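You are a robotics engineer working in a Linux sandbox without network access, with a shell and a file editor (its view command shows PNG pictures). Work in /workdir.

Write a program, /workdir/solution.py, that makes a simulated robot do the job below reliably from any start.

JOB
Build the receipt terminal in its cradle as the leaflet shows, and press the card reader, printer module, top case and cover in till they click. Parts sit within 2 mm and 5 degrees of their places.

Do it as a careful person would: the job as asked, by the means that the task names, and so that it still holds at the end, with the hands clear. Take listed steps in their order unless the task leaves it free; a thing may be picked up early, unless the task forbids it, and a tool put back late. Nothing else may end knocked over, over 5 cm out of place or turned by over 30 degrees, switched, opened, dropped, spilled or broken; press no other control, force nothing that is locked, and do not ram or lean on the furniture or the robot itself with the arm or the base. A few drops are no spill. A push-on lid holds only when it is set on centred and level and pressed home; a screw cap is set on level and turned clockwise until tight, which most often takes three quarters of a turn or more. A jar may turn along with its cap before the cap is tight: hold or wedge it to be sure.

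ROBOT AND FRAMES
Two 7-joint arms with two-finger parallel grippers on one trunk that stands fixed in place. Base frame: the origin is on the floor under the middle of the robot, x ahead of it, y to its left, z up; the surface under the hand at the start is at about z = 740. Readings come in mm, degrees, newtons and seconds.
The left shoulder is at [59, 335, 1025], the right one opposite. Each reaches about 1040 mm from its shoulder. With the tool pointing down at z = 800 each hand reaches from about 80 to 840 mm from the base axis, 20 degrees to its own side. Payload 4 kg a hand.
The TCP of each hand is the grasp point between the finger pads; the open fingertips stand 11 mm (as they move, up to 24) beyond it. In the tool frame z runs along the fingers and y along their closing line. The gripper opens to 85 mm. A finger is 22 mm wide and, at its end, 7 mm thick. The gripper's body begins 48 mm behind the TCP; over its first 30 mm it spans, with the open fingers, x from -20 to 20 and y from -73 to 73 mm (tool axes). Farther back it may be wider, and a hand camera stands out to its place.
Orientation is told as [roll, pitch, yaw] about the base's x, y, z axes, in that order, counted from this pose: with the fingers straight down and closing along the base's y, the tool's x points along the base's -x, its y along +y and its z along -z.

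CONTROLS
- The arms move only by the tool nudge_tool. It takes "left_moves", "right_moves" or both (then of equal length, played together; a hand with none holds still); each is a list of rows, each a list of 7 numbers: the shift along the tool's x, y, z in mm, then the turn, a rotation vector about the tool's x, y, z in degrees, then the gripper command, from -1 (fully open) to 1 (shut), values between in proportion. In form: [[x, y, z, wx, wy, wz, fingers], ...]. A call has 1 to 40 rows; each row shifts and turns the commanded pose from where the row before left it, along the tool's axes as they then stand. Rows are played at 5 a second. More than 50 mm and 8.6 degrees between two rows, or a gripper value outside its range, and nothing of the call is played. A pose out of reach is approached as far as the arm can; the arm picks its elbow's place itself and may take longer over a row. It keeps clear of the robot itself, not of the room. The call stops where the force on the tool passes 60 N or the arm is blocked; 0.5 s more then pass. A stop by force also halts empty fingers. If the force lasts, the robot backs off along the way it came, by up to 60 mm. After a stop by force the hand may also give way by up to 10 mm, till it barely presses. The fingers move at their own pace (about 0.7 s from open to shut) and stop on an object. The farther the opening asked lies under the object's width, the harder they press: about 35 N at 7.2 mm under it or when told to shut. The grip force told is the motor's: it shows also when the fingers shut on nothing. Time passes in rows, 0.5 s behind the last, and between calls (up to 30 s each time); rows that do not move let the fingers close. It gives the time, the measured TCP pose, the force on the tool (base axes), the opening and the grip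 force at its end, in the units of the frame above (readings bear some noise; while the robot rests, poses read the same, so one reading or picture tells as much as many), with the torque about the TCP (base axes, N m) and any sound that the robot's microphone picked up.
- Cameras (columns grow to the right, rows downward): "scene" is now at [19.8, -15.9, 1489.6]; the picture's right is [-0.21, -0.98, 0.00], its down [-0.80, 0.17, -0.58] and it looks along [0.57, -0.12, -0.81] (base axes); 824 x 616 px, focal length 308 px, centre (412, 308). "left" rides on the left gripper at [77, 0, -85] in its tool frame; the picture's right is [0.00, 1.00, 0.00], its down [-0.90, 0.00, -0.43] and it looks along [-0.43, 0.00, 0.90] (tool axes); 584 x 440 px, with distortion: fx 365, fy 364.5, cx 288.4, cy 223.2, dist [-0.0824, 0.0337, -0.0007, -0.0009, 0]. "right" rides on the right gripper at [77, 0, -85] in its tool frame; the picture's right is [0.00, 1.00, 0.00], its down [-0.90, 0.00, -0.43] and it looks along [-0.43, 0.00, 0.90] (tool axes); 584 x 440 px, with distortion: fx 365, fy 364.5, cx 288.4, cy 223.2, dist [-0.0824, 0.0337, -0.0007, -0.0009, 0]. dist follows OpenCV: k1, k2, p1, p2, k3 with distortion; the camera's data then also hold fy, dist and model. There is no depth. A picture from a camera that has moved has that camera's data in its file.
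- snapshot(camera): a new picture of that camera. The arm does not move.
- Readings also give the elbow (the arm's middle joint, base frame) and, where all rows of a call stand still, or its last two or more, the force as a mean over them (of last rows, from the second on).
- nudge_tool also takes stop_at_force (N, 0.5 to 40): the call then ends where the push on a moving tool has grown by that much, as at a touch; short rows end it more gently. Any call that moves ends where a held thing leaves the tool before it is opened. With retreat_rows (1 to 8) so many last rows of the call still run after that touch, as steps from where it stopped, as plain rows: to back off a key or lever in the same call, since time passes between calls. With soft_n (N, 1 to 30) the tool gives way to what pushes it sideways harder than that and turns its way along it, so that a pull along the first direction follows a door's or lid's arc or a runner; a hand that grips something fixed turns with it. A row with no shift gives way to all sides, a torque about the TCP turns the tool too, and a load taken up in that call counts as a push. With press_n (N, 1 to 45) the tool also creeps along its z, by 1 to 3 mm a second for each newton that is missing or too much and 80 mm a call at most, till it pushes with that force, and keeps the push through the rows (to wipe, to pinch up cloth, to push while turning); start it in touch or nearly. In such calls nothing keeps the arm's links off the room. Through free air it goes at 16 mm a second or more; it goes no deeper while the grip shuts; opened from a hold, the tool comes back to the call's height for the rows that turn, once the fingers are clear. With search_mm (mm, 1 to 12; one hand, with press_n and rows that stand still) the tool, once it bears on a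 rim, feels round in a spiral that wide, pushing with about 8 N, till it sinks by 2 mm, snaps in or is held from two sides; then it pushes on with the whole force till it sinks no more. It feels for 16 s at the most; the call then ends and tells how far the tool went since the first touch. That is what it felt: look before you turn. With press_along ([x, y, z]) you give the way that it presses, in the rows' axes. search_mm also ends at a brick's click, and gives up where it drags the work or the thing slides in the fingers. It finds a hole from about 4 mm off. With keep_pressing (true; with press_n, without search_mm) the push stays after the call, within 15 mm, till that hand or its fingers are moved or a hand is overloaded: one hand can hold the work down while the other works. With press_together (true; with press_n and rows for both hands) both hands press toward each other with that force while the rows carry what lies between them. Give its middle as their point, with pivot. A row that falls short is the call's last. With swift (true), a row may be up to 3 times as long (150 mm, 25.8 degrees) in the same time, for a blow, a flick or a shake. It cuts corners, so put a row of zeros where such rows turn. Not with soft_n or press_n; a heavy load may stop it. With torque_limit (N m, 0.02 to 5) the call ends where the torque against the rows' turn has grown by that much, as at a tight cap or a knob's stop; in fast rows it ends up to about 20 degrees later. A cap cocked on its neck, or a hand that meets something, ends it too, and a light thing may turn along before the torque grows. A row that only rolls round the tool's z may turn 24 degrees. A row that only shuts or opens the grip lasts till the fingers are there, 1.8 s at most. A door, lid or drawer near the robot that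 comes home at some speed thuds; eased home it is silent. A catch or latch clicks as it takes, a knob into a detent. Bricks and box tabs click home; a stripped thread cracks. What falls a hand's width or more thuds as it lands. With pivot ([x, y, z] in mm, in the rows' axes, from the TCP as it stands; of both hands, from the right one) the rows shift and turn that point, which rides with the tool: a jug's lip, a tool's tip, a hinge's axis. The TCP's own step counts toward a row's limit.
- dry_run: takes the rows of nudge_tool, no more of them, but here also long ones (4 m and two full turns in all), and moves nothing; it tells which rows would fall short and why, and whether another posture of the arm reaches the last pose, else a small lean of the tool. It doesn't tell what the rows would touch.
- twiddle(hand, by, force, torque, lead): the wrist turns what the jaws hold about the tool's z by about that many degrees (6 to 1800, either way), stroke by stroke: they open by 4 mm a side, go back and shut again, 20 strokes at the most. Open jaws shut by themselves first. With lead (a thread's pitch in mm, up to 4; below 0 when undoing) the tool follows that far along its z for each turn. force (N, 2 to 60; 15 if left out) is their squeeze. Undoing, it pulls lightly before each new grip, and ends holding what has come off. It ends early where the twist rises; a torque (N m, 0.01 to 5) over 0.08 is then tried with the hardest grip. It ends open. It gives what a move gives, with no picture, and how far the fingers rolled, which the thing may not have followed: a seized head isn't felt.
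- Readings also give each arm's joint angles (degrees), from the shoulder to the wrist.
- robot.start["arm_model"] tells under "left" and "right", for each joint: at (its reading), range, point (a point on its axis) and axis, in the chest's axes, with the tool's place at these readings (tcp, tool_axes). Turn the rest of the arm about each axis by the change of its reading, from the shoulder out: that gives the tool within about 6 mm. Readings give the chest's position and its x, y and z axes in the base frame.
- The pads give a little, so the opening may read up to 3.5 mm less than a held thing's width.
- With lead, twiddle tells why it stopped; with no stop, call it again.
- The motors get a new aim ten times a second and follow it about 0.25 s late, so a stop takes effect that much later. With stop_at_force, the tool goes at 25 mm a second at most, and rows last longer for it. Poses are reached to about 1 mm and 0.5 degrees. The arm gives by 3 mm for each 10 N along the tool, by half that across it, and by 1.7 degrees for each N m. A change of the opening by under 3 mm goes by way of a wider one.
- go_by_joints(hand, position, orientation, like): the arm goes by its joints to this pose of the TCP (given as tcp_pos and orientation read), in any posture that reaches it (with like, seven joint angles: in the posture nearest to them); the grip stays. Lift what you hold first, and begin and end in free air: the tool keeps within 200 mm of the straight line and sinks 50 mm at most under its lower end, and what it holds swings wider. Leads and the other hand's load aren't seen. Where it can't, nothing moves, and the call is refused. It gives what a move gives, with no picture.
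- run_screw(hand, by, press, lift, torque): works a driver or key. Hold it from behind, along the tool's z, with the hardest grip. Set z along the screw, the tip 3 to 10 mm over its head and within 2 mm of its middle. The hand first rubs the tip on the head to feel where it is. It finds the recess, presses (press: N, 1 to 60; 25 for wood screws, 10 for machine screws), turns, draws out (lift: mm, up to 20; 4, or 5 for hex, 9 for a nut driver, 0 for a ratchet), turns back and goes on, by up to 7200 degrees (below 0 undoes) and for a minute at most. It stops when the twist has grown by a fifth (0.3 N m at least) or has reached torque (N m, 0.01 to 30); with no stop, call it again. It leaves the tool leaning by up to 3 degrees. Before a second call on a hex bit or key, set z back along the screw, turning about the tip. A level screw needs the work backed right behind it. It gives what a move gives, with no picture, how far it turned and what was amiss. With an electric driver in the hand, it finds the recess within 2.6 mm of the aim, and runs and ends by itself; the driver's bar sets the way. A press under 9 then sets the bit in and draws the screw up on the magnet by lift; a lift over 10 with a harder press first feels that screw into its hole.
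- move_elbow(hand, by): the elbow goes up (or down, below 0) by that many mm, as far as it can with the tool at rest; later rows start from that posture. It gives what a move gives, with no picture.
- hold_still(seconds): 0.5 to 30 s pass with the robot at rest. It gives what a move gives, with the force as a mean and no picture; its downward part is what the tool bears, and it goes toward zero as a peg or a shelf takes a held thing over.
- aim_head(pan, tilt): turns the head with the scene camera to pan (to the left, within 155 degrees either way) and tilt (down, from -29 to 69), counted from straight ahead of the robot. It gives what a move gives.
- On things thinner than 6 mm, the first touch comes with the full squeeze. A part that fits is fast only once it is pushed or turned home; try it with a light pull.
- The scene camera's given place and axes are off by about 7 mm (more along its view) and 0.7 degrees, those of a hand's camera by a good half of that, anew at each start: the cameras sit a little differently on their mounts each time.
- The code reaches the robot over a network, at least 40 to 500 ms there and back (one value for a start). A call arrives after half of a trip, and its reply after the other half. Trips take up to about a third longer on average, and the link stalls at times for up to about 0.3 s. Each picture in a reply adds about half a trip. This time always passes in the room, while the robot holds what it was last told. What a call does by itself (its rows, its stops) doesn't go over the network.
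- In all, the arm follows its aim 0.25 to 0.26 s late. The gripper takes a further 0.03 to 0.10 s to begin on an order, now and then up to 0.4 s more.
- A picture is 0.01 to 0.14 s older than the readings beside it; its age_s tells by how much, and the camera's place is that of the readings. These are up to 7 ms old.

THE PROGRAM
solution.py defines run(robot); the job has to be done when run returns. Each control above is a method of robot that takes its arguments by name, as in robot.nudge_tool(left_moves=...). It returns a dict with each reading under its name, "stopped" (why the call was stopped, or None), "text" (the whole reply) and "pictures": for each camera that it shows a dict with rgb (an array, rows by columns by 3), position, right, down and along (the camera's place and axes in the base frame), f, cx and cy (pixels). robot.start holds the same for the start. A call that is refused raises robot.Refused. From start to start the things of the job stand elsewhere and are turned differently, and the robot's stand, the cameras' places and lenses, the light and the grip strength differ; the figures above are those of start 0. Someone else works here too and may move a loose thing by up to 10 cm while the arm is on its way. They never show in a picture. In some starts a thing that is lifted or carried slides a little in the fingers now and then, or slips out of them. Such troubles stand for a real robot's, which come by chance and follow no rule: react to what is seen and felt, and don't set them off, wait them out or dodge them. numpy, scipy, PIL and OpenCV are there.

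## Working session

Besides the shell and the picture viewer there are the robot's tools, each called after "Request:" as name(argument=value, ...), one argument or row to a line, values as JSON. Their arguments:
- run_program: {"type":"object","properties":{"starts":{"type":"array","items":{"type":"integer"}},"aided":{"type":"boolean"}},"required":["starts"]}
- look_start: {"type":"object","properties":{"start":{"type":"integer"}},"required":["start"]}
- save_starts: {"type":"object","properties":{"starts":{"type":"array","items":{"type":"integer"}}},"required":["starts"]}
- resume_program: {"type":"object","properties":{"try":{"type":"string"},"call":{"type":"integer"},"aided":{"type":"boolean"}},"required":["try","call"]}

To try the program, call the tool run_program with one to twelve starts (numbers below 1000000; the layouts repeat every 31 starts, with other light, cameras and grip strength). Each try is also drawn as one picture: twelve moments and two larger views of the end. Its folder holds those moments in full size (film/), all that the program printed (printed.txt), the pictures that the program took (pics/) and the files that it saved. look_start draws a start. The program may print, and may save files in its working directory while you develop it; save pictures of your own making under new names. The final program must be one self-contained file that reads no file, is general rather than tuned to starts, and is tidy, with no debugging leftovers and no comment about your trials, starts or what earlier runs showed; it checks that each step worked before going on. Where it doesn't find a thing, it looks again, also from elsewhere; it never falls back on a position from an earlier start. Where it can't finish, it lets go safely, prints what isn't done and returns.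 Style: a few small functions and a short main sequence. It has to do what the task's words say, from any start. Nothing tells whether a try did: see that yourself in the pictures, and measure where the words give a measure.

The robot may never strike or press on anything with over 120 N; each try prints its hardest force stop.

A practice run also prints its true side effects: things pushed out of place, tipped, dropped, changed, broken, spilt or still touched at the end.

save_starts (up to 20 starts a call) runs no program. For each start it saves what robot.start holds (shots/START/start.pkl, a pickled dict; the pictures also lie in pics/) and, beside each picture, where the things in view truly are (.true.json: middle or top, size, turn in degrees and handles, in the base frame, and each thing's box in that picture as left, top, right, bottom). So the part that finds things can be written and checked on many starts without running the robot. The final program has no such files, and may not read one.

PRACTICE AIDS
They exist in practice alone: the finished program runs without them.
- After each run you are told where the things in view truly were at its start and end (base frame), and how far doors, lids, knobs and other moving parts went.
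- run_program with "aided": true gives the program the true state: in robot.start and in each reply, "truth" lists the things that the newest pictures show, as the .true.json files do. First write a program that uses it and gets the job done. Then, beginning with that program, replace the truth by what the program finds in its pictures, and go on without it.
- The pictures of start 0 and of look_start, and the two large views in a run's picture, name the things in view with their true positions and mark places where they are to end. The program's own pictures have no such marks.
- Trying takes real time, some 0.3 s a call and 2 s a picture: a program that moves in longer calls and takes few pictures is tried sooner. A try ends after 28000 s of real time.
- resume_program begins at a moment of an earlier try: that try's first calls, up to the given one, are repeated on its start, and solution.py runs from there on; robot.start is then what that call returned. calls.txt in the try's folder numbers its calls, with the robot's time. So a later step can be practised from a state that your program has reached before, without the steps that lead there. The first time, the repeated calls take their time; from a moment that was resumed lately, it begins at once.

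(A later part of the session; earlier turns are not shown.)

```bash
cd /workdir; cat dev/p1_geometry.py dev/p2_vision.py
```

```text
"""Build the receipt terminal in its cradle.

Every part is known as a few convex solids. The hand cameras are calibrated on the cradle, the parts are
found by colour and measured by their edges, on the bench, in the fingers and in the case.
Units are mm, degrees and newtons. A pose is a 4 x 4 matrix. The axes of a part are those of the finished
terminal: x from the card slot to the printer, y to the left, z up from the part's underside.
"""
import contextlib
import functools
import itertools
from dataclasses import dataclass, field

import cv2
import numpy as np
from scipy.fft import irfft2, rfft2
from scipy.ndimage import gaussian_filter1d
from scipy.optimize import least_squares
from scipy.spatial import ConvexHull
from scipy.spatial.transform import Rotation

# ---------------------------------------------------------------- poses


def pose(shift=(0, 0, 0), turn=(0, 0, 0)):
    """The pose with this shift and this rotation vector."""
    matrix = np.eye(4)
    matrix[:3, :3] = Rotation.from_rotvec(np.array(turn, float), degrees=True).as_matrix()
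    matrix[:3, 3] = shift
    return matrix


def flat(x, y, z, yaw=0.0):
    return pose((x, y, z), (0, 0, yaw))


def bearing(yaw):
    return flat(0, 0, 0, yaw)[:3, 0]


def raised(matrix, by):
    return flat(0, 0, by) @ matrix


def inv(matrix):
    return np.linalg.inv(matrix)


def apply(matrix, points):
    return np.asarray(points, float) @ matrix[:3, :3].T + matrix[:3, 3]


def turn_of(matrix):
    return Rotation.from_matrix(matrix[:3, :3]).as_rotvec(degrees=True)


def yaw_of(matrix):
    return np.degrees(np.arctan2(matrix[1, 0], matrix[0, 0]))


def tilt_of(matrix):
    return np.degrees(np.arccos(np.clip(matrix[2, 2], -1, 1)))


def wrap(angle):
    return (angle + 180) % 360 - 180


def gap(a, b):
    """Distance and angle between two poses."""
    return np.linalg.norm(a[:3, 3] - b[:3, 3]), np.linalg.norm(turn_of(inv(a) @ b))


def unit(vectors):
    return vectors / (np.linalg.norm(vectors, axis=-1, keepdims=True) + 1e-9)


# ---------------------------------------------------------------- shapes


def box(x, y, z, colour, bevel=0.0):
    """A box between these bounds, as (corners, colour); a bevel rounds its edges."""
    corners = np.array(list(itertools.product(x, y, z)), float)
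    if bevel:
        inward = np.sign(corners.mean(0) - corners) * bevel
        steps = [(0, 1, 1), (1, 0, 1), (1, 1, 0), (.3, .3, 1), (.3, 1, .3), (1, .3, .3)]
        corners = np.vstack([corners + inward * step for step in steps])
    return corners, colour


def prism(axis, span, outline, colour):
    """A convex outline drawn out along one of the axes; the outline gives the other two coordinates."""
    return np.vstack([np.insert(np.array(outline, float), axis, end, axis=1) for end in span]), colour


def rod(axis, span, middle, radius, colour, sides=12):
    angles = np.arange(sides) * 2 * np.pi / sides
    return prism(axis, span, np.add(middle, np.multiply(radius, np.c_[np.cos(angles), np.sin(angles)])), colour)


def mirrored(axis, *solids):
    """The solids and their mirror images along this axis."""
    flip = np.where(np.arange(3) == axis, -1, 1)
    return [*solids, *((corners * flip, colour) for corners, colour in solids)]


class Shape:
    """Convex solids, with their face planes, points sampled along their edges, and the usual height of their top."""

    def __init__(self, *solids):
        self.solids, self.starts = solids, []
        planes, colours, samples = [], [], []
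        for corners, colour in solids:
            hull = ConvexHull(corners)
            faces = np.unique(hull.equations.round(4) + 0.0, axis=0)
            self.starts.append(len(planes))
            planes.extend(faces)
            colours.append(colour)
            samples.extend(self.edge_samples(hull))
        self.planes, self.colours = np.array(planes), np.array(colours, float)
        self.points, self.tangents, self.left, self.right = np.transpose(samples, (1, 0, 2))
        self.corners = np.vstack([corners for corners, _ in solids])
        self.low, self.high = self.corners.min(0), self.corners.max(0)
        self.middle, self.size = (self.low + self.high) / 2, self.high - self.low
        above = np.stack(np.meshgrid(*np.linspace(self.low, self.high, 20).T[:2], 1000), -1).reshape(-1, 3)
        depth = self.cast(above, np.tile((0, 0, -1.0), (len(above), 1)))[0]
        self.top = 1000 - np.percentile(depth[depth < np.inf], 35)

    @staticmethod
    def edge_samples(hull, spacing=2.5):
        for face, (triangle, neighbours) in enumerate(zip(hull.simplices, hull.neighbors)):
            for k, other in enumerate(neighbours):
                left, right = hull.equations[face, :3], hull.equations[other, :3]
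                if other > face and left @ right < 0.9999:
                    a, b = hull.points[np.delete(triangle, k)]
                    count = int(np.linalg.norm(b - a) / spacing + 0.3)
                    for i in range(count):
                        yield a + (b - a) * (i + 0.75) / (count + 0.5), unit(b - a), left, right

    def cast(self, origins, directions):
        """Depth, solid and face normal where each ray first meets the shape (depth inf for a miss)."""
        slope = directions @ self.planes[:, :3].T
        slope[slope == 0] = 1e-9
        depth = -(origins @ self.planes[:, :3].T + self.planes[:, 3]) / slope
        entering = np.where(slope < 0, depth, -np.inf)
        enter = np.maximum.reduceat(entering, self.starts, axis=1)
        leave = np.minimum.reduceat(np.where(slope > 0, depth, np.inf), self.starts, axis=1)
        enter[(enter > leave) | (enter < 0)] = np.inf
        nearest = enter.min(1)
        face = (entering == nearest[:, None]).argmax(1)
        return nearest, enter.argmin(1), self.planes[face, :3]

    def lowest(self, where):
        return apply(where, self.corners)[:, 2].min()

    def laid(self, turn):
        """The pose in which the shape, turned by this rotation vector, stands on the ground over the origin."""
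        turned = pose(turn=turn) @ pose(-self.middle)
        return raised(turned, -self.lowest(turned))

    def clearance(self, points):
        """About how far the nearest of these points stays outside the shape."""
        return np.maximum.reduceat(points @ self.planes[:, :3].T + self.planes[:, 3], self.starts, axis=1).min()


TEAL, BROWN, GREY, LIGHT = (62, 132, 140), (160, 102, 60), (135, 137, 140), (170, 172, 175)
WHITE, STEEL, BLACK, GLASS = (235, 232, 222), (195, 196, 198), (38, 38, 42), (72, 86, 98)
RED, YELLOW, GREEN, BLUE = (215, 70, 60), (225, 195, 60), (60, 160, 85), (66, 106, 175)
ORANGE, OLIVE, LAMINATE, HOLE = (225, 145, 65), (140, 130, 50), (62, 78, 72), (50, 70, 72)
CHARCOAL, SHADOW, SHEEN = (66, 66, 69), (25, 40, 60), (70, 105, 112)

BENCH = Shape(box((-390, 600), (-1000, 1000), (-10, 0), TEAL))
LEAFLET = Shape(prism(1, (-210, 210), ((198, 0), (324, 266), (390, 0)), WHITE))
WALL = Shape(box((393, 400), (-500, 500), (0, 300), LIGHT))
NEST = Shape(
    box((-120, 120), (-57.9, 57.9), (0, 7.8), BROWN),
    *mirrored(1, *mirrored(0, box((70, 115.8), (44.4, 54), (8, 18.5), BROWN),
                           box((106.5, 115.8), (31.5, 44.4), (8, 18.5), BROWN))))
CASE = Shape(
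    box((-103, 103), (-41, 41), (8, 11), GREY),
    *mirrored(0, box((102.5, 104.8), (-39, 39), (10, 30), LIGHT)),
    *(box((x - 1, x + 1), (-12, 12), (11, 16.5), GREY) for x in (-51.6, 19.7)),
    *mirrored(1, box((-102, 102), (40.4, 43), (10, 30), LIGHT),
              *(box((x - 5, x + 5), (24, 28.5), (11, 30), LIGHT) for x in (-68, -3)),
              *(box((x - 5, x + 5), (28.5, 40.2), (11, 34.7), LIGHT) for x in (-68, -3)),
              *(rod(2, (34.7, 42), (x, 34), 1.6, LIGHT, 6) for x in (-68, -3)),
              box((-99.3, -95.8), (23, 28), (11, 30), LIGHT), box((-43, 13), (19.7, 22), (11, 16.5), GREY),
              box((27.8, 30.4), (17, 28), (11, 34), LIGHT), box((38.5, 42), (30, 39.5), (11, 30), LIGHT)))
CRADLE = Shape(*NEST.solids, *CASE.solids)
BOARD_REST = Shape(box((-25, 25), (-18, 18), (-14, 0), BLACK))
ROLL_REST = Shape(box((-17, 17), (-25, 25), (0, 4), CHARCOAL), *mirrored(0, box((11, 15), (-25, 25), (4, 9), CHARCOAL)))
READER = Shape(
    box((-8, 13), (-20, 20), (0.4, 9.5), GREY),
    box((-7.7, 13), (-20, 20), (9.5, 9.7), STEEL),
    box((13, 14), (-20, 20), (0.4, 9.5), BLACK),
    box((-14, 14), (-20, 20), (0, 0.4), CHARCOAL),
    box((-14, -8), (-20, 20), (0.4, 9.7), ORANGE),
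    box((-14.1, -14), (-17, 17), (4.3, 5.8), BLACK))
BATTERY = Shape(
    box((-34, 34), (-19, 19), (0, 18), GREEN, bevel=4),
    box((-22.1, 22.1), (-12.1, 12.1), (18, 18.2), WHITE),
    box((-16, -6.5), (-8.7, 8.7), (18.2, 18.3), GREY))
BOARD = Shape(
    box((-63, 63), (-28, 28), (0, 3), LAMINATE),
    box((-51.8, -8), (-22.8, 14.8), (3, 6), STEEL),
    box((-2.5, 10), (-22, 0), (3, 5), STEEL),
    box((16.4, 32.5), (-18, -1), (3, 7), WHITE),
    box((12.5, 34), (2.5, 20), (3, 5), OLIVE),
    box((-55.5, -46.5), (19.5, 26.5), (3, 6), STEEL),
    box((53, 62), (14.5, 26.5), (3, 5), STEEL),
    box((-62, -56), (-24, 23), (3, 6), BLACK),
    rod(2, (3, 6.4), (49.5, -12), 11, YELLOW),
    rod(2, (6.4, 6.5), (49.5, -12), 6, STEEL))
PRINTER = Shape(
    box((-26, -7.7), (-31, 31), (11, 26.8), BLACK),
    box((26.5, 28.8), (-31, 31), (16, 26.8), BLACK),
    prism(1, (-31, 31), ((-11, 11), (-7, 11), (3, 3.5), (14, 3.5), (14, 1), (-7, 1)), BLACK),
    prism(1, (-31, 31), ((14, 1), (14, 3.5), (26.5, 16), (28.8, 16), (23.5, 5.5)), BLACK),
    box((-25.7, -20.8), (-28, 28), (26.8, 31.3), STEEL),
    *mirrored(1, box((-25, -11.5), (28.7, 31), (29.5, 31.5), GREY),
              box((-24.5, -14.5), (33, 35.5), (12, 23), BLACK), box((12, 22), (33, 35.5), (18, 26.5), BLACK),
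              prism(1, (31, 33), ((-26.5, 11), (-26.5, 28.5), (-24, 31.5), (-9.5, 31.5), (-6.5, 28), (-9, 11)), BLACK),
              prism(1, (31, 33), ((-12, 11), (-9, 28), (29.4, 28), (29.4, 16), (24, 5), (15, 0), (-9, 0)), BLACK),
              prism(1, (31, 33), ((10, 28), (12.5, 31.5), (24.5, 31.5), (28.5, 28)), BLACK)),
    box((-22, -13.5), (33, 36), (25, 31), WHITE),
    rod(1, (33, 34.2), (6, 13.3), (11, 7.3), YELLOW),
    rod(1, (-37, -35.5), (-20, 18), 4.8, WHITE),
    rod(1, (-36, -33), (-13, 25.7), 3.6, WHITE),
    box((-29.5, -26), (-20.5, -14), (19.5, 25), WHITE),
    box((-26.8, -26), (-7.5, 3.3), (15, 24), BROWN),
    box((-27.5, -26), (14, 25), (16.5, 24), STEEL))
KEYPAD = Shape(
    box((-30, 30), (-38, 38), (0, 4.2), WHITE),
    *mirrored(1, rod(2, (4.2, 4.3), (0, 34), 2.4, HOLE, 6)),
    box((-15, 25.7), (-26.6, 26.6), (4.2, 13), BLACK),
    box((-25, -15), (-26, 26), (4.2, 11), BLACK),
    *(box((-25.7, -16.3), (y - 8.2, y + 8.2), (4.2, 13), colour)
      for y, colour in ((18.4, RED), (0, YELLOW), (-18.4, GREEN))))
DISPLAY = Shape(
    box((-28, 28), (-38, 38), (0, 5.1), STEEL),
    *mirrored(1, rod(2, (5.1, 5.2), (0, 34), 2.4, HOLE, 6)),
    box((-21.6, 21.6), (-26.8, 26.8), (5.1, 9.5), BLACK),
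    box((-18.5, 18.5), (-23.9, 23.9), (9.5, 10), GLASS))
TOP_CASE = Shape(
    *mirrored(0, box((62, 69.5), (-43, 43), (0, 16.2), BLUE, bevel=2.5), box((61.6, 62), (-36, 36), (0, 14), SHADOW)),
    *(box(x, (-30, 30), (14, 16.2), BLUE) for x in ((-65, -59.9), (-4.7, 10), (55.4, 65))),
    *mirrored(1, box((-69.5, 69.5), (36, 43), (0, 16.2), BLUE, bevel=2.5), box((-65, 65), (28, 39), (14, 16.2), BLUE),
              box((-62, 62), (35.6, 36), (0, 14), SHADOW),
              prism(1, (35, 39), ((-55, 16), (-37, 31.2), (4, 31.2), (6, 16)), BLUE)))
ROLL = Shape(rod(1, (-28.5, 28.5), (0, 15), 15, WHITE, 32), rod(1, (-28.6, 28.6), (0, 15), 5.5, BLACK))
COVER = Shape(
    box((-35.5, 35.5), (-43, 43), (0, 24.6), WHITE, bevel=3),
    box((-27.2, -24.2), (-30, 30), (24.6, 24.7), BLACK),
    box((-6, 6), (-16, 16), (24.6, 35), WHITE, bevel=1.5))


def tip_reach(width):
    """How far the fingertips stand beyond the tool point at this opening."""
    return np.interp(width, (0, 10, 25.5, 40.6, 55, 70.7, 85), (23.9, 24.1, 23.9, 22.3, 19.8, 16.0, 10.5))


@functools.cache
def finger_shape(width):
    """The fingers and their links in the tool's axes, drawn a little stout."""
    y, z = width / 2, tip_reach(width)
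    return Shape(*mirrored(1, box((-12.5, 12.5), (y - 0.7, y + 9), (z - 40, z + 1), BLACK),
                           prism(0, (-8, 8), np.add((y, z), ((7, 0), (14, -10), (16, -42), (7, -42))), BLACK),
                           box((-15, 15), (y + 1, y + 22), (z - 80, z - 40), BLACK),
                           box((-15, 15), (y + 15, y + 52), (z - 90, z - 48), BLACK)))


# ---------------------------------------------------------------- seeing


class Picture:
    """A camera picture; correction is the camera's true pose in the axes of the reported one."""

    def __init__(self, data, correction=np.eye(4), fingers=()):
        self.rgb = cv2.GaussianBlur(data["rgb"].astype(np.float32), (0, 0), 0.7)
        self.reported = np.eye(4)
        self.reported[:3, :3] = Rotation.from_matrix(np.c_[data["right"], data["down"], data["along"]]).as_matrix()
        self.reported[:3, 3] = data["position"]
        self.pose = self.reported @ correction
        self.lens = np.array([[data["f"], 0, data["cx"]], [0, data.get("fy", data["f"]), data["cy"]], [0, 0, 1.0]])
        self.dist = np.array(data.get("dist", np.zeros(5)), float)
        self.fingers = list(fingers)

    def project(self, points):
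        local = apply(inv(self.pose), points)
        x, y = np.moveaxis(np.clip(local[..., :2] / np.maximum(local[..., 2:], 1), -2, 2), -1, 0)
        k1, k2, p1, p2, k3 = self.dist
        r2 = x * x + y * y
        radial = 1 + r2 * (k1 + r2 * (k2 + r2 * k3))
        bent = np.stack([x * radial + 2 * p1 * x * y + p2 * (r2 + 2 * x * x),
                         y * radial + 2 * p2 * x * y + p1 * (r2 + 2 * y * y)], -1)
        return bent * np.diag(self.lens)[:2] + self.lens[:2, 2]

    def rays(self, pixels):
        straight = cv2.undistortPoints(np.array(pixels, float).reshape(-1, 1, 2), self.lens, self.dist)[:, 0]
        return unit(np.c_[straight, np.ones(len(straight))] @ self.pose[:3, :3].T)

    def holds(self, pixels, margin=4):
        return np.all((pixels > margin) & (pixels < np.array(self.rgb.shape[1::-1]) - 1 - margin), axis=-1)

    def grid(self, step, first=0):
        return np.stack(np.meshgrid(*(np.arange(first, size, step) for size in self.rgb.shape[1::-1])), -1)

    def clear(self):
        """The share of each pixel that the fingers leave free."""
        grid = self.grid(4, 2)
        free = render(self.fingers, self.pose[:3, 3], self.rays(grid))[2].reshape(grid.shape[:2]) < 0
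        return cv2.resize(cv2.erode(free.astype(np.float32), np.ones((3, 3))), self.rgb.shape[1::-1])

    def shows(self, pixels):
        """Which of a two-dimensional array of pixels lie in the picture, clear of the fingers."""
        return cv2.remap(self.clear, pixels.astype(np.float32), None, cv2.INTER_LINEAR) > 0.9

    def sample(self, pixels):
        """Colours at a two-dimensional array of pixels."""
        return cv2.remap(self.rgb, pixels.astype(np.float32), None, cv2.INTER_LINEAR, borderMode=cv2.BORDER_REPLICATE)


def render(scene, origins, directions):
    """Colour, depth and index of the thing that each ray meets; scene is a list of (shape, pose).

    Steep faces of steel mirror the bench.
    """
    colour, depth = np.zeros((len(directions), 3)), np.full(len(directions), np.inf)
    index = np.full(len(directions), -1)
    for k, (shape, where) in enumerate(scene):
        starts = np.broadcast_to(apply(inv(where), origins), directions.shape)
        local = directions @ where[:3, :3]
        radius = np.linalg.norm(shape.high - shape.middle)
        near = np.flatnonzero(np.linalg.norm(np.cross(shape.middle - starts, local), axis=1) < radius)
        hit, solid, normal = shape.cast(starts[near], local[near])
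        first = hit < depth[near]
        near, paint, normal = near[first], shape.colours[solid[first]], normal[first]
        upward = normal @ where[2, :3]
        mirrors = np.all(paint == STEEL, 1) & (directions[near, 2] < 2 * upward * np.sum(local[near] * normal, 1))
        colour[near] = np.where(mirrors[:, None], SHEEN, paint * (0.6 + 0.4 * upward[:, None]))
        depth[near], index[near] = hit[first], k
    return colour, depth, index


def from_above(scene, x, y):
    """The scene's colours and heights on the grid of these coordinates."""
    origins = np.stack(np.meshgrid(x, y, 2000, indexing="ij"), -1).reshape(-1, 3)
    colour, depth, _ = render(scene, origins, np.tile((0, 0, -1.0), (len(origins), 1)))
    return colour.reshape(len(x), len(y), 3), 2000 - depth.reshape(len(x), len(y))


@dataclass
class Edges:
    """The visible edge points of a shape, and how strongly the picture steps near each."""
    points: np.ndarray
    pixels: np.ndarray
    normals: np.ndarray
    strength: np.ndarray

    @property
    def offsets(self):
        """The offsets along the normals, in pixels, for which the strength is given."""
        return (np.arange(self.strength.shape[1]) - self.strength.shape[1] // 2) / 2

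    def shifts(self, picture, where):
        """How far each point moves along its normal with the shape at this pose."""
        return np.sum((picture.project(apply(where, self.points)) - self.pixels) * self.normals, 1)

    def nearest_peak(self, around, within):
        """For each point the offset of the best step near the given one, and its strength."""
        window = np.exp(-0.5 * ((self.offsets - around[:, None]) / within) ** 2)
        peaks = (self.strength >= np.roll(self.strength, 1, 1)) & (self.strength > np.roll(self.strength, -1, 1))
        peaks[:, [0, -1]] = False
        merit = self.strength * window * peaks
        best, rows = merit.argmax(1).clip(1, len(self.offsets) - 2), np.arange(len(around))
        before, at, after = (self.strength[rows, best + k] for k in (-1, 0, 1))
        between = np.clip(0.5 * (before - after) / np.minimum(before - 2 * at + after, -1e-6), -0.5, 0.5)
        return self.offsets[best] + between * (self.offsets[1] - self.offsets[0]), at * (merit.max(1) > 0.02)

    def matches(self):
        """The points, the pixels where the picture shows them, and the normals weighted by trust."""
        found, strength = self.nearest_peak(np.zeros(len(self.points)), 1.3)
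        return self.points, self.pixels + found[:, None] * self.normals, self.normals * strength[:, None]


def find_edges(picture, shape, where, scene, reach):
    """Compare the picture with the edges that the shape would show there, up to reach pixels to each side."""
    eye = picture.pose[:3, 3]
    sight = apply(inv(where), eye) - shape.points
    left, right = np.sum(sight * shape.left, 1) > 0, np.sum(sight * shape.right, 1) > 0
    sharp = np.sum(shape.left * shape.right, 1) < 0.6
    pixels = picture.project(apply(where, shape.points))
    in_shadow = (np.abs(shape.points[:, 2]) <= 0.5) & (tilt_of(where) < 45)
    keep = ((left != right) | (left & sharp)) & picture.holds(pixels) & ~in_shadow
    if not keep.any():
        return None
    points, pixels = shape.points[keep], pixels[keep]
    along = unit(picture.project(apply(where, points + shape.tangents[keep])) - pixels)
    normals = along[:, ::-1] * (-1, 1)
    everything = [(shape, where), *scene, *picture.fingers]
    probes = np.vstack([pixels, pixels + 1.2 * normals, pixels - 1.2 * normals])
    colour, depth, index = (np.stack(np.split(a, 3)) for a in render(everything, eye, picture.rays(probes)))
    step = colour[1] - colour[2]
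    keep = ((depth[0] > np.linalg.norm(apply(where, points) - eye, axis=1) - 0.6) & (np.linalg.norm(step, axis=1) > 25)
            & np.all(index <= len(scene), axis=0))
    if keep.sum() < 8:
        return None
    points, pixels, along, normals, step = (a[keep] for a in (points, pixels, along, normals, step))
    offsets = np.arange(-reach - 2, reach + 2.1, 0.5)
    across = pixels[:, None] + offsets[:, None] * normals[:, None]
    profile = sum(picture.sample(across + k * along[:, None]) for k in (-2, -1, 0, 1, 2)) / 5
    slope = np.gradient(profile, 0.5, axis=1)
    agreeing = np.maximum(np.einsum("nsc,nc->ns", slope, unit(step)), 0)
    strength = 0.8 * agreeing + 0.2 * np.linalg.norm(slope, axis=2)
    return Edges(points, pixels, normals, strength / (strength + 12))


def moved(shape, where, change):
    """The pose after a shift and turn (six numbers) in the shape's own axes, about its middle."""
    return where @ pose(shape.middle + change[:3], change[3:]) @ pose(-shape.middle)


def best_change(edges, jacobian, blur):
    """The change, in units of its spread, that lays the most edge points on steps of the picture."""
    random = np.random.default_rng(0)
    every = 1 + len(jacobian) // 400
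    count, jacobian = jacobian.shape[1], jacobian[::every]
    elite, scatter = np.zeros((1, count)), 1.0
    for size in (3000, 1000, 600, 400):
        strength = gaussian_filter1d(edges.strength[::every], 2 * max(blur * scatter, 0.5), axis=1, mode="nearest")
        strength[:, [0, -1]] = 0
        trials = elite[np.arange(size) % len(elite)] + scatter * random.standard_normal((size, count))
        trials[:len(elite)] = elite
        index = np.rint((trials @ jacobian.T - edges.offsets[0]) * 2).astype(int).clip(0, len(edges.offsets) - 1)
        score = strength[np.arange(len(jacobian)), index].mean(1) - 0.002 * np.sum(trials ** 2, 1)
        elite, scatter = trials[np.argsort(-score)[:12]], scatter * 0.35
    return elite[0]


def fit(pictures, shape, where, scene, spread):
    """Fit the shape's pose to the pictures' edges; spread tells how far off each of its six numbers may be.

    Returns the pose and the share of its edges that the pictures bear out.
    """
    spread = np.multiply(spread, (1.0, 1, 1, 1, shape is not ROLL, 1))
    basis = np.diag(spread)[np.flatnonzero(spread)]
    total, support = np.zeros(len(basis)), 0.0
    scale = pictures[0].lens[0, 0] / np.linalg.norm(apply(where, shape.middle) - pictures[0].pose[:3, 3])
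    swing = scale * (max(spread[:3]) + np.radians(max(spread[3:])) * np.linalg.norm(shape.high - shape.middle) / 2)
    for reach in (int(min(5 + 3 * swing, 70)), 4, 4):
        here, *nudged = (moved(shape, where, (total + k) @ basis) for k in (0, *np.eye(len(basis)) / 100))
        seen = [(picture, edges) for picture in pictures if (edges := find_edges(picture, shape, here, scene, reach))]
        if not seen:
            return where, 0.0
        jacobian = 100 * np.hstack([[edges.shifts(picture, near) for near in nudged] for picture, edges in seen]).T
        edges = Edges(*map(np.concatenate, zip(*(vars(edges).values() for _, edges in seen))))
        change = best_change(edges, jacobian, swing / 5) if reach > 4 else np.zeros(len(basis))
        for within in (2.0, 1.3, 1.0, 1.0):
            found, strength = edges.nearest_peak(jacobian @ change, within)
            miss = found - jacobian @ change
            weighted = jacobian.T * strength / (1 + (miss / (0.6 * within)) ** 2)
            change += np.linalg.solve(weighted @ jacobian + np.eye(len(basis)), weighted @ miss - total - change)
        total += change
        support = np.mean((strength > 0.25) & (np.abs(miss) < 1.2))
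    return moved(shape, where, total @ basis), support


class Markings:
    """The fine pattern that a picture shows on a shape, kept to know it again."""

    def __init__(self, picture, shape, where):
        grid, eye = picture.grid(3), picture.pose[:3, 3]
        rays = picture.rays(grid)
        _, depth, index = render([(shape, where), *picture.fingers], eye, rays)
        inner = cv2.erode(np.uint8(index == 0).reshape(grid.shape[:2]), np.ones((5, 5))).ravel() > 0
        self.points = np.vstack([shape.middle, apply(inv(where), eye + rays[inner] * depth[inner, None])])
        self.pattern = self.read(picture, where)

    def read(self, picture, where):
        grey, pixels = np.log(picture.rgb.mean(2) + 20), np.float32(picture.project(apply(where, self.points))[None])
        return unit(cv2.remap(grey - cv2.GaussianBlur(grey, (0, 0), 2.5), pixels, None, cv2.INTER_LINEAR)[0])

    def match(self, picture, where):
        return self.pattern @ self.read(picture, where)


def calibrate(pictures, cradle):
    """The camera's correction and the cradle's pose that explain these pictures best, and the miss in pixels."""
    scene = [(BENCH, cradle)]
    seen = [fit([picture], CRADLE, cradle, scene, (4, 4, 7, 0.3, 0.3, 1.5))[0] for picture in pictures]
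    numbers = np.zeros(9)

    def unpack(numbers):
        return pose(numbers[:3], numbers[3:6]), cradle @ flat(*numbers[6:8], 0, numbers[8])

    def misses(numbers, matches):
        correction, where = unpack(numbers)
        for picture in pictures:
            picture.pose = picture.reported @ correction
        return np.concatenate([np.sum((picture.project(apply(where, points)) - pixels) * normals, 1)
                               for picture, (points, pixels, normals) in zip(pictures, matches)])

    for scale in (3.0, 0.3, 0.3):
        matches = [find_edges(picture, CRADLE, where, scene, 4).matches() for picture, where in zip(pictures, seen)]
        numbers = least_squares(misses, numbers, args=(matches,), loss="cauchy", f_scale=scale, max_nfev=15).x
        miss = np.median(np.abs(misses(numbers, matches)))
        seen = [unpack(numbers)[1]] * len(pictures)
    return *unpack(numbers), miss
```

```bash
cd /workdir; cat dev/p3_motion.py dev/p5_work.py
```

```text
# ---------------------------------------------------------------- moving

DOWN = np.diag([-1.0, 1, -1, 1])
CAMERA = np.array([[0, -0.9026, -0.4305, 77], [1, 0, 0, 0], [0, -0.4305, 0.9026, -85], [0, 0, 0, 1]])
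WRIST, ARM_REACH = 309.5, 718
POSTURE = [-18, 12, 0, 109, 0, 58, 158]


class Trouble(Exception):
    """A step did not work, and may be tried again."""


class Stuck(Exception):
    """The job cannot go on."""


def tool_pose(position, spin, lean=(0, 0, 0)):
    """The tool pointing down, spun about the vertical and then leant by a rotation vector."""
    return pose(position, lean) @ flat(0, 0, 0, spin) @ DOWN


def lean_of(tool):
    return unit(np.cross(tool[:3, 2], (0, 0, 1))) * tilt_of(tool @ DOWN)


class Hand:
    """One arm with its gripper and camera; aim is the pose that it was last told, tool the one that it reads."""

    def __init__(self, robot, side):
        self.robot, self.side, self.sign = robot, side, 1 if side == "left" else -1
        self.shoulder = np.array([59, 335 * self.sign, 1025])
        self.opening, self.correction, self.clicks, self.load = 85, np.eye(4), 0, None
        self.read(robot.start)
        self.aim = self.tool

    def read(self, reply):
        turn = Rotation.from_euler("xyz", reply[self.side + "_orientation"], degrees=True).as_rotvec(degrees=True)
        self.tool = pose(reply[self.side + "_tcp_pos"], turn) @ DOWN
        self.width, self.roll = reply[self.side + "_grip_width"], reply[self.side + "_joint angles"][6]
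        self.reply = reply
        self.listen(reply)

    def listen(self, reply):
        """Count the catches that take, less those that let go."""
        heard = str(reply.get("heard"))
        self.clicks += heard.count("snap") - heard.count("pop")

    def stretch(self, tool):
        """From the shoulder to the wrist."""
        return apply(tool, (0, 0, -WRIST)) - self.shoulder

    def spin_of(self, tool, roll=0):
        """The tool's spin, counted as the last joint has to follow it, and that joint's angle (near roll)."""
        stretch = self.stretch(tool)
        middle = np.degrees(np.arctan2(stretch[1], stretch[0])) + self.sign * (175 - roll)
        beyond = wrap(yaw_of(pose(turn=-lean_of(tool)) @ tool @ DOWN) - middle)
        return middle + beyond, roll - self.sign * beyond

    def reaches(self, tool):
        stretch = self.stretch(tool)
        return 330 < np.linalg.norm(stretch) < ARM_REACH and stretch[0] > 150 and abs(self.spin_of(tool)[1]) < 173

    def rows_to(self, targets, step):
        """Rows that lead from the aim through the targets."""
        poses, last = [self.aim], np.r_[self.aim[:3, 3], self.spin_of(self.aim, self.roll)[0], lean_of(self.aim)]
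        for target in targets:
            goal = np.r_[target[:3, 3], self.spin_of(target)[0], lean_of(target)]
            if abs(wrap(goal[3] - last[3])) < 10 and np.linalg.norm(goal[:3] - last[:3]) < 100:
                goal[3] = last[3] + wrap(goal[3] - last[3])
            count = 1 + int(max(np.linalg.norm(goal[:3] - last[:3]) / step, np.linalg.norm(goal[3:] - last[3:]) / 8))
            poses += [tool_pose(p[:3], p[3], p[4:]) for p in np.linspace(last, goal, count + 1)[1:]]
            last = goal
        steps = [inv(a) @ b for a, b in zip(poses, poses[1:])]
        return [[*map(float, (*step[:3, 3], *turn_of(step), 1 - self.opening / 42.5))] for step in steps]

    def play(self, rows, **options):
        """Play the rows; tells whether they ran to their end."""
        for first in range(0, len(rows), 40):
            self.read(self.robot.nudge_tool(**{self.side + "_moves": rows[first:first + 40]}, **options))
            if self.load and "left the tool" in str(self.reply["stopped"]):
                raise Trouble(f"the {self.load.part.name} has slipped out")
            if self.reply["stopped"]:
                return False
        return True

    def move(self, *targets, step=40):
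        """Go through free air."""
        for _ in range(2):
            done = self.play(self.rows_to(targets, step))
            miss, turn = gap(self.tool, targets[-1])
            if done and miss < 3 and turn < 1.5:
                self.aim = targets[-1]
                return
            self.aim, targets = self.tool, targets[-1:]
            if not done and "left the tool" not in self.reply["stopped"]:
                break
        if miss > 6 or turn > 3:
            raise Trouble(f"the {self.side} hand did not get to its place ({self.reply['stopped']})")

    def creep(self, target, force=5, step=2):
        """Go slowly until something pushes back with this force; tells whether something did."""
        done = self.play(self.rows_to([target], step), stop_at_force=force)
        self.aim = target if done else self.tool
        return not done

    def settle(self):
        self.read(self.robot.hold_still(seconds=0.5))

    def trim(self, target, within):
        """Close in on a near target; each move misses by a little, and the shorter it is the less."""
        for _ in range(4):
            near = np.all(np.abs(self.tool[:3, 3] - target[:3, 3]) < (within, within, 0.6))
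            if near and gap(self.tool, target)[1] < 1 or np.linalg.norm(self.reply[self.side + "_force"]) > 6:
                break
            self.aim = self.tool
            self.move(target, step=5)
        self.aim = self.tool

    def push(self, depth):
        """Aim this far below where the tool stands and back; the arm's give makes a force of about 1.5 N a mm."""
        self.aim = self.tool
        deep = raised(self.aim, -depth)
        self.play(self.rows_to([deep, deep, self.aim], 2.5))
        self.aim = self.tool

    def grip(self, opening):
        self.opening = float(np.clip(opening, 0, 85))
        self.play([[0, 0, 0, 0, 0, 0, 1 - self.opening / 42.5]])

    def holds_something(self):
        return self.width > self.opening + 1.5

    def look(self):
        self.settle()
        reply = self.robot.snapshot(camera=self.side)
        self.listen(reply)
        data, self.aim = dict(reply["pictures"][self.side], position=(self.tool @ CAMERA)[:3, 3]), self.tool
        return Picture(data, self.correction, [(finger_shape(self.width), self.tool)])

    def viewpoint(self, point, distance, roll=140):
        """A pose, as upright as the arm's reach allows, from which the camera faces this point."""
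        away = unit((point - self.shoulder) * (1, 1, 0))
        spin = np.degrees(np.arctan2(away[1], away[0])) + self.sign * (175 - roll)
        for lean in range(0, 50, 3):
            tool = tool_pose((0, 0, 0), spin, lean * np.cross(away, (0, 0, 1)))
            tool[:3, 3] = point - apply(tool @ CAMERA, (0, 0, distance))
            if np.linalg.norm(self.stretch(tool)) < ARM_REACH - 10:
                break
        return tool

    def unwind(self):
        """Go by the joints to the hand's own side, into a posture that leaves every joint room to turn."""
        for x, y, z in ((400, 440, 980), (380, 340, 1050), (480, 400, 1000)):
            with contextlib.suppress(self.robot.Refused):
                self.read(self.robot.go_by_joints(hand=self.side, position=[x, y * self.sign, z],
                                                  orientation=[0, 0, 40 * self.sign], like=POSTURE))
                self.aim = self.tool
                return

    def park(self):
        """Rise and stand by at the hand's own side."""
        spin = self.sign * np.clip(self.sign * self.spin_of(self.aim, self.roll)[0], 40, 320)
        aside = tool_pose((400, 440 * self.sign, 960), spin)
        if gap(self.aim, aside)[0] > 10:
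            self.move(raised(self.aim, max(0, 850 - self.aim[2, 3])), aside)


# ---------------------------------------------------------------- the parts

@dataclass(frozen=True)
class Grip:
    """A hold on a part, in the part's axes."""
    tips: tuple                  # where the fingertips are
    axis: int                    # the axis along which they close
    width: float
    lean: float = 24             # how far the hand may lean about that axis
    cost: float = 0
    up: tuple = field(default=(0, 0, 1), compare=False)

    def tool(self, flip, lean):
        """The tool's pose; flip (1 or -1) tells which way round the hand stands."""
        tips, closing = np.eye(4), flip * np.eye(3)[self.axis]
        tips[:3] = np.c_[np.cross(closing, self.up), closing, self.up, self.tips]
        leant = pose((0, 0, 11 * abs(np.sin(np.radians(lean)))), (0, lean, 0))
        return tips @ leant @ DOWN @ flat(0, 0, -tip_reach(self.width - 1))


@dataclass(eq=False)
class Part:
    """A part of the terminal and how it goes in."""
    name: str
    shape: Shape
    seat: tuple                  # its x and z in the case
    entry: float                 # the height over the seat at which it meets its neighbours
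    grips: list                  # the holds for which the case has room
    press: tuple = None          # for a part that clicks, the x and z at which a fingertip can press it
    turns: tuple = (0,)          # the ways round that it may sit
    slant: float = 0             # how far behind the seat it has to come in
    landing: np.ndarray = field(default_factory=pose)    # where it is let go, seen from the seat
    rest: float = 0              # how high over the bench it is laid out
    where: np.ndarray = None
    seated: bool = False
    doubts: int = 0              # how often it has been left in the case in vain
    missed: list = field(default_factory=list)           # the grips that have come to nothing

    def lies_flat(self):
        height = self.where[2, 3] - BENCH_HEIGHT
        return tilt_of(self.where) < 0.01 and min(abs(height), abs(height - self.rest)) < 0.01

    def clicks_in_grip(self):
        """Whether it is pressed home while still held; the card reader is let go first."""
        return bool(self.press) and self.shape is not READER

    def spare_grips(self):
        """Holds across the whole part as it lies now, for setting it down in a better way."""
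        shape, vertical = self.shape, self.where[2, :3]
        waist = (*shape.middle[:2], shape.solids[0][0][:, 2].mean())
        for axis in np.flatnonzero((shape.size < 80) & (np.abs(vertical) < 0.75)):
            up = unit(vertical * (np.arange(3) != axis))
            length = max(np.diag(shape.size)[np.arange(3) != axis], key=np.linalg.norm)
            for shift, depth in itertools.product((0, -0.3, 0.3), (6, 2.7)):
                tips = (shape.middle if axis == 2 else waist) + shift * length - depth * up
                yield Grip(tuple(np.round(2 * tips) / 2), axis, shape.size[axis], 45, 12 + 24 * abs(shift) - depth, up)


def parts_list():
    """The parts in the leaflet's order."""
    nose_up = pose((13.6, 0, 0), (0, 12, 0)) @ flat(-14, 0, 0)
    return [
        Part("card reader", READER, (-77.8, 11), 5, [Grip((0, 0, 3.5), 0, 28, 9)], press=(0, 9.7), landing=nose_up),
        Part("battery", BATTERY, (-16, 11), 7, [Grip((-7, 0, 7.5), 1, 38, 21)]),
        Part("main board", BOARD, (-36, 30), 6, [Grip((0, 0, -4), 1, 56), Grip((0, 0, -0.7), 1, 56, 6, 5)], rest=14),
        Part("printer module", PRINTER, (69.5, 11), 24, [Grip((1.5, 0, 23), 1, 71)], press=(-16, 31.4)),
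        Part("keypad", KEYPAD, (-68, 35.5), 8, [Grip((0, 0, 5.5), 0, 51.4, 12)]),
        Part("display", DISPLAY, (-3, 35.5), 8, [Grip((0, 0, -0.7), 1, 76, 6)], turns=(0, 180)),
        Part("top case", TOP_CASE, (-35.5, 30), 18, [Grip((-7, 0, 18), 1, 78, 18)], press=(6.5, 16.2)),
        Part("paper roll", ROLL, (78, 15.4), 26, [Grip((0, 0, 20), 1, 57), Grip((6.5, 0, 26), 1, 57, 24, 60)],
             turns=(0, 180), landing=flat(0, 0, 7.1)),
        Part("cover", COVER, (69.5, 30), 24, [Grip((0, 0, 26), 1, 32), Grip((0, 0, 26), 0, 12, 24, 15)],
             press=(0, 35), slant=1.4)]


class Bench:
    """What is known of the things on the bench; the case lies in the cradle with a little play."""

    def __init__(self, robot):
        self.hands, self.parts = [Hand(robot, "left"), Hand(robot, "right")], parts_list()
        self.cradle, self.case, self.fixtures, self.shaken = None, None, [], False

    def scene(self, without=None):
        things = [(BENCH, self.cradle), (NEST, self.cradle), (CASE, self.case), *self.fixtures]
        things += [(part.shape, part.where) for part in self.parts]
        return [(shape, where) for shape, where in things if shape is not without and where is not None]

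    def backdrop(self):
        return [(LEAFLET, self.cradle), (WALL, self.cradle)]

    def seats(self, part):
        return [self.case @ flat(part.seat[0], 0, part.seat[1], turn) for turn in part.turns]

    def carry_height(self, part):
        return max(apply(where, shape.corners)[:, 2].max() for shape, where in self.scene(part.shape)) + 22

    def clicks(self):
        """The clicks heard beyond those of the seated parts; below 0, one of these has come loose."""
        return sum(hand.clicks for hand in self.hands) - sum(part.seated for part in self.parts if part.press)

    def nearest_hand(self, point):
        return min(self.hands, key=lambda hand: np.linalg.norm(point - hand.shoulder))

    def travel(self, hand, target):
        """Take the hand across the bench, with the other one out of the way and keeping off the leaflet."""
        self.hands[hand is self.hands[0]].park()
        limit = 700 if self.cradle is None else self.cradle[0, 3] + 130
        far = gap(hand.aim, target)[1] > 20 or abs(hand.aim[1, 3] - target[1, 3]) > 80
        hand.move(*(flat(limit - tool[0, 3], 0, 0) @ tool for tool in (hand.aim, target) if far and tool[0, 3] > limit),
                  target)

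    def views(self, hand, point, rolls, distance=220):
        """Pictures of the point from the sides that these angles of the last joint give, as far as there is room."""
        pictures, hand.opening = [], 85
        for roll in rolls:
            tool = hand.viewpoint(point, distance, roll)
            if clearance(tool, 85, self.backdrop()) > 15:
                self.travel(hand, tool)
                pictures.append(hand.look())
        return pictures


# ---------------------------------------------------------------- surveying

def survey(bench):
    """Pictures of the whole bench from both hands."""
    pictures = []
    for hand in bench.hands:
        hand.opening = 85
        for x, y in ((420, 340), (650, 330), (650, 110), (420, 110)):
            bench.travel(hand, tool_pose((x, y * hand.sign, 1005), 15 * hand.sign * (y > 200)))
            pictures.append((hand, hand.look()))
    return pictures


def calibrate_hand(bench, hand):
    """Look at the cradle from all round, to learn where it is and how the camera sits on the hand."""
    views = ((150, 260, -60), (100, 190, 60), (40, 260, 60), (-20, 190, -60), (-80, 260, -60), (-140, 190, 60))
    for _ in range(3):
        pictures = [picture for roll, distance, x in views
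                    for picture in bench.views(hand, apply(bench.cradle, (x, 0, 20)), [roll], distance)]
        hand.correction, bench.cradle, miss = calibrate(pictures, bench.cradle)
        note("calibrated", hand.side, six(hand.correction), six(bench.cradle), round(miss, 2))
        if miss < 0.5:
            return
    raise Stuck(f"the {hand.side} camera's pictures of the cradle do not agree")


def open_ground(bench, part, ruled_out=()):
    """A test for the places where the part could be: round the cradle, off the leaflets, and not in another thing."""
    others = [other.where for other in bench.parts if not (other is part or other.where is None or other.seated)]

    def allowed(where):
        x, y, _ = apply(inv(bench.cradle) @ where, part.shape.middle)
        in_cradle = abs(x) < 118 and abs(y) < 52 and part.shape.lowest(where) < BENCH_HEIGHT + 5
        in_leaflet = x > 195 and (abs(y) < 205 or y < -370)
        return (abs(y) < 500 and not in_cradle and not in_leaflet
                and all(gap(where, other)[0] > 25 for other in (*others, *ruled_out)))

    return allowed


def spot_part(bench, part, pictures, ruled_out=()):
    """Pick the part out in pictures of the whole bench; a faint likeness counts only once it has gone missing."""
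    heights = {BENCH_HEIGHT, BENCH_HEIGHT + part.rest}
    where, merit = detect(pictures, part.shape, heights, bench.scene(part.shape), open_ground(bench, part, ruled_out))
    note("spotted", part.name, where is not None and six(where), round(merit, 2))
    if merit > (0.2 if ruled_out else 0.5):
        part.where = where


def get_bearings(bench):
    """Find the cradle, calibrate both cameras on it and find the parts."""
    for hand in bench.hands:
        hand.unwind()
    for _ in range(2):
        views = survey(bench)
        where, merit = detect([picture for _, picture in views], CRADLE, [BENCH_HEIGHT], TABLE)
        if merit > 0.5:
            break
    else:
        raise Stuck("the cradle is not to be seen")
    bench.cradle = where
    for hand in bench.hands[::-1]:
        calibrate_hand(bench, hand)
    bench.case = bench.cradle
    for hand, picture in views:
        picture.pose = picture.reported @ hand.correction
    pictures = [picture for _, picture in views]
    for part in sorted(bench.parts, key=lambda part: part.shape is PRINTER):
        spot_part(bench, part, pictures)
    bench.fixtures = [(BOARD_REST, part.where) for part in bench.parts if part.rest and part.where is not None]
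    where, merit = detect(pictures, ROLL_REST, [BENCH_HEIGHT], bench.scene())
    note("roll rest", six(inv(bench.cradle) @ where), round(merit, 2))
    bench.fixtures += [(ROLL_REST, where)] * int(merit > 0.6)


def level_pose(part, where):
    """The nearest pose in which the part lies flat on the bench or on its rest."""
    x, y, z = apply(where, part.shape.middle) - part.shape.middle * (0, 0, 1)
    level = flat(x, y, min((BENCH_HEIGHT, BENCH_HEIGHT + part.rest), key=lambda height: abs(height - z)), yaw_of(where))
    return level @ flat(*-part.shape.middle[:2], 0)


def examine(bench, part, enough, again=True):
    """Look for the part from close by, round where it is thought to be; tells if its merit there is enough."""
    shape, scene = part.shape, bench.scene(part.shape)
    point = apply(level_pose(part, part.where), shape.middle)
    hand = bench.nearest_hand(point)
    pictures = bench.views(hand, point, (20, 140)) or bench.views(hand, point, (175,), 300)
    if not pictures:
        return False
    where, merit = measure(pictures, shape, both_ways(level_pose(part, part.where)), scene, (4, 4, 0, 0, 0, 4))
    where, merit = best_of([(where, merit), measure(pictures, shape, both_ways(where)[1:], scene, 2 * ON_PLANE)])
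    note("close", part.name, six(where), round(merit, 2))
    if merit < 0.62 or not part.lies_flat():
        pictures += bench.views(hand, point, (80, -100), 290)
        seat = raised(bench.seats(part)[0], 1.5)
        where, merit = detect_askew(pictures, shape, scene + bench.backdrop(), open_ground(bench, part), seat)
        note("askew", part.name, six(where), round(merit, 2))
        level, level_merit = measure(pictures, shape, both_ways(level_pose(part, where)), scene, 2 * ON_PLANE)
        note("level", six(level), round(level_merit, 2))
        where, merit = best_of([(where, merit), (level, level_merit + 0.04)])
    if again and merit > 0.35 and np.linalg.norm((apply(where, shape.middle) - point)[:2]) > 60:
        part.where = where
        return examine(bench, part, enough, False)
    if merit < enough:
        return False
    spin = np.degrees(np.arctan2(where[2, 0], where[2, 2])) * (shape is ROLL)
    part.where = moved(shape, where, np.array((0, 0, 0, 0, spin, 0)))
    return True


def locate(bench, part):
    """Measure where the part lies; if it is not where it was, look for it all over the bench and in the case."""
    ruled_out = []
    for attempt in range(5):
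        if part.where is not None:
            if examine(bench, part, 0.52 - 0.025 * attempt):
                return
            ruled_out.append(part.where)
        if attempt in (1, 3):
            part.where = bench.cradle @ flat(55 * (attempt - 2), 0, 30)
        else:
            spot_part(bench, part, [picture for _, picture in survey(bench)], ruled_out)
    raise Stuck(f"the {part.name} is not to be seen")


# ---------------------------------------------------------------- planning

HAND_BODY = Shape(box((-20, 20), (-73, 73), (-78, -48), BLACK), box((-40, 100), (-40, 40), (-200, -70), BLACK))


@dataclass
class Plan:
    """One hand takes a part with this grip (tool is its pose in the part's axes) and brings it to the goal."""
    cost: float
    hand: Hand
    grip: Grip
    tool: np.ndarray
    goal: np.ndarray
    seats: bool


def clearance(tool, opening, things):
    """How far the hand stays from these things."""
    fingers, room = finger_shape(opening), np.inf
    points = np.vstack([fingers.corners, fingers.points[::3], HAND_BODY.points[::4]])
    span = 110 + 2 * tilt_of(tool @ DOWN)
    for shape, where in things:
        seen = inv(where) @ tool
        if np.linalg.norm(seen[:3, 3] - shape.middle) < span + np.linalg.norm(shape.size) / 2:
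            room = min(room, shape.clearance(apply(seen, points)), fingers.clearance(apply(inv(seen), shape.points)))
    return room


def awkwardness(bench, hand, width, tool, lift, things=()):
    """The cost of holding a part with the tool at this pose, among these things; inf where the hand cannot."""
    above, lean = raised(tool, lift), max(tilt_of(tool @ DOWN) - 25, 0)
    if lean > 30 or finger_shape(width).lowest(tool) < BENCH_HEIGHT - 3 or HAND_BODY.lowest(tool) < BENCH_HEIGHT + 10:
        return np.inf
    opening = min(width + 6, 85)
    if not (hand.reaches(tool) and hand.reaches(above)) or clearance(tool, opening, bench.backdrop()) < 6:
        return np.inf
    stretch, roll = np.linalg.norm(hand.stretch(above)), abs(hand.spin_of(tool)[1]) + 1.5 * lean
    room, across = clearance(tool, opening, things), -hand.sign * tool[1, 3]
    return (3 * max(5 - room, 0) ** 2 + max(stretch - 690, 0) / 3 + max(roll - 155, 0) / 2 + max(across - 120, 0) / 4
            + lean / 2)


def best_plan(bench, part, start, grips, goals, seats):
    """The best way to take the part in one of these grips from start to one of the goals, given as (pose, cost)."""
    best = Plan(np.inf, None, None, None, None, seats)
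    height, things = bench.carry_height(part), bench.scene(part.shape)[1:]
    for share, grip, hand, flip in itertools.product(sorted(range(-6, 7), key=abs), grips, bench.hands, (1, -1)):
        tool = grip.tool(flip, share * grip.lean / 6)
        cost = grip.cost + 3 * abs(share) + 10 * part.missed.count(grip) ** 2
        if cost + min(extra for _, extra in goals) < best.cost:
            cost += awkwardness(bench, hand, grip.width, start @ tool, height - part.shape.lowest(start), things)
        for goal, extra in goals:
            if cost + extra < best.cost:
                end, near = (goal @ part.landing, ()) if seats else (goal, things)
                extra += awkwardness(bench, hand, grip.width, end @ tool, height - part.shape.lowest(end), near)
                best = min(best, Plan(cost + extra, hand, grip, tool, goal, seats), key=lambda plan: plan.cost)
    return best


def seating_plan(bench, part, start):
    return best_plan(bench, part, start, part.grips, [(seat, 0) for seat in bench.seats(part)], True)


def shove_plan(bench, point, heading, length, things):
    """The best way to set the shut fingertips down behind a point and go so far past it: cost, hand, pose, shift."""
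    hand, way, options = bench.nearest_hand(point), bearing(heading), []
    for back, turn, *lean in itertools.product((20, 34), (0, 180), range(-30, 31, 15), range(0, -50, -9), [0]):
        tool = tool_pose(point - back * way, heading + turn, lean) @ flat(0, 0, -tip_reach(0))
        tool = raised(tool, point[2] - finger_shape(0).lowest(tool))
        cost = awkwardness(bench, hand, 0, tool, 55, things) + tilt_of(tool @ DOWN) / 4 + back / 10
        options.append((cost, hand, tool, (back + length) * way))
    return min(options, key=lambda option: option[0])


def free_places(bench, part):
    """The part at every heading on the roomiest spot in front of the cradle.

    A part that leans may be set down as it is; an overturned one also on a side, or on an edge to fall on its feet.
    """
    outlines = np.vstack([apply(where, shape.points)[:, :2] for shape, where in bench.scene(part.shape)[1:]])

    def merit(point):
        room = np.linalg.norm(outlines - point[:2], axis=1).min()
        return min(room - np.linalg.norm(part.shape.high[:2]), 45) - abs(point[1]) / 10 + point[0] / 50

    spot = max((apply(bench.cradle, (x, y, 0)) for x in range(-250, -160, 20) for y in range(-300, 301, 20)), key=merit)
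    turns = [UPRIGHT, tilt_of(part.where) * unit(np.cross(part.where[2, :3], (0, 0, 1)))][:2 - part.lies_flat()]
    if tilt_of(part.where) > 40:
        turns += [*OVERTURNED, *(share * np.array(turn) for turn in OVERTURNED[1:] for share in (0.55, 0.78))]
    return [flat(*spot, yaw) @ part.shape.laid(turn) for turn in turns for yaw in range(0, 360, 30)]


def choose_plan(bench, part):
    """Straight into the case if that goes well; else first to a spot from which it does."""
    plans = [seating_plan(bench, part, part.where)] if part.lies_flat() else []
    if not plans or plans[0].cost > 25:
        places = [(place, 25 + tilt_of(place) if tilt_of(place) > 1 else 10 + seating_plan(bench, part, place).cost)
                  for place in free_places(bench, part)]
        grips = [*part.grips * int(tilt_of(part.where) < 60), *part.spare_grips()]
        plans.append(best_plan(bench, part, part.where, grips, places, False))
    return min(plans, key=lambda plan: plan.cost)
```

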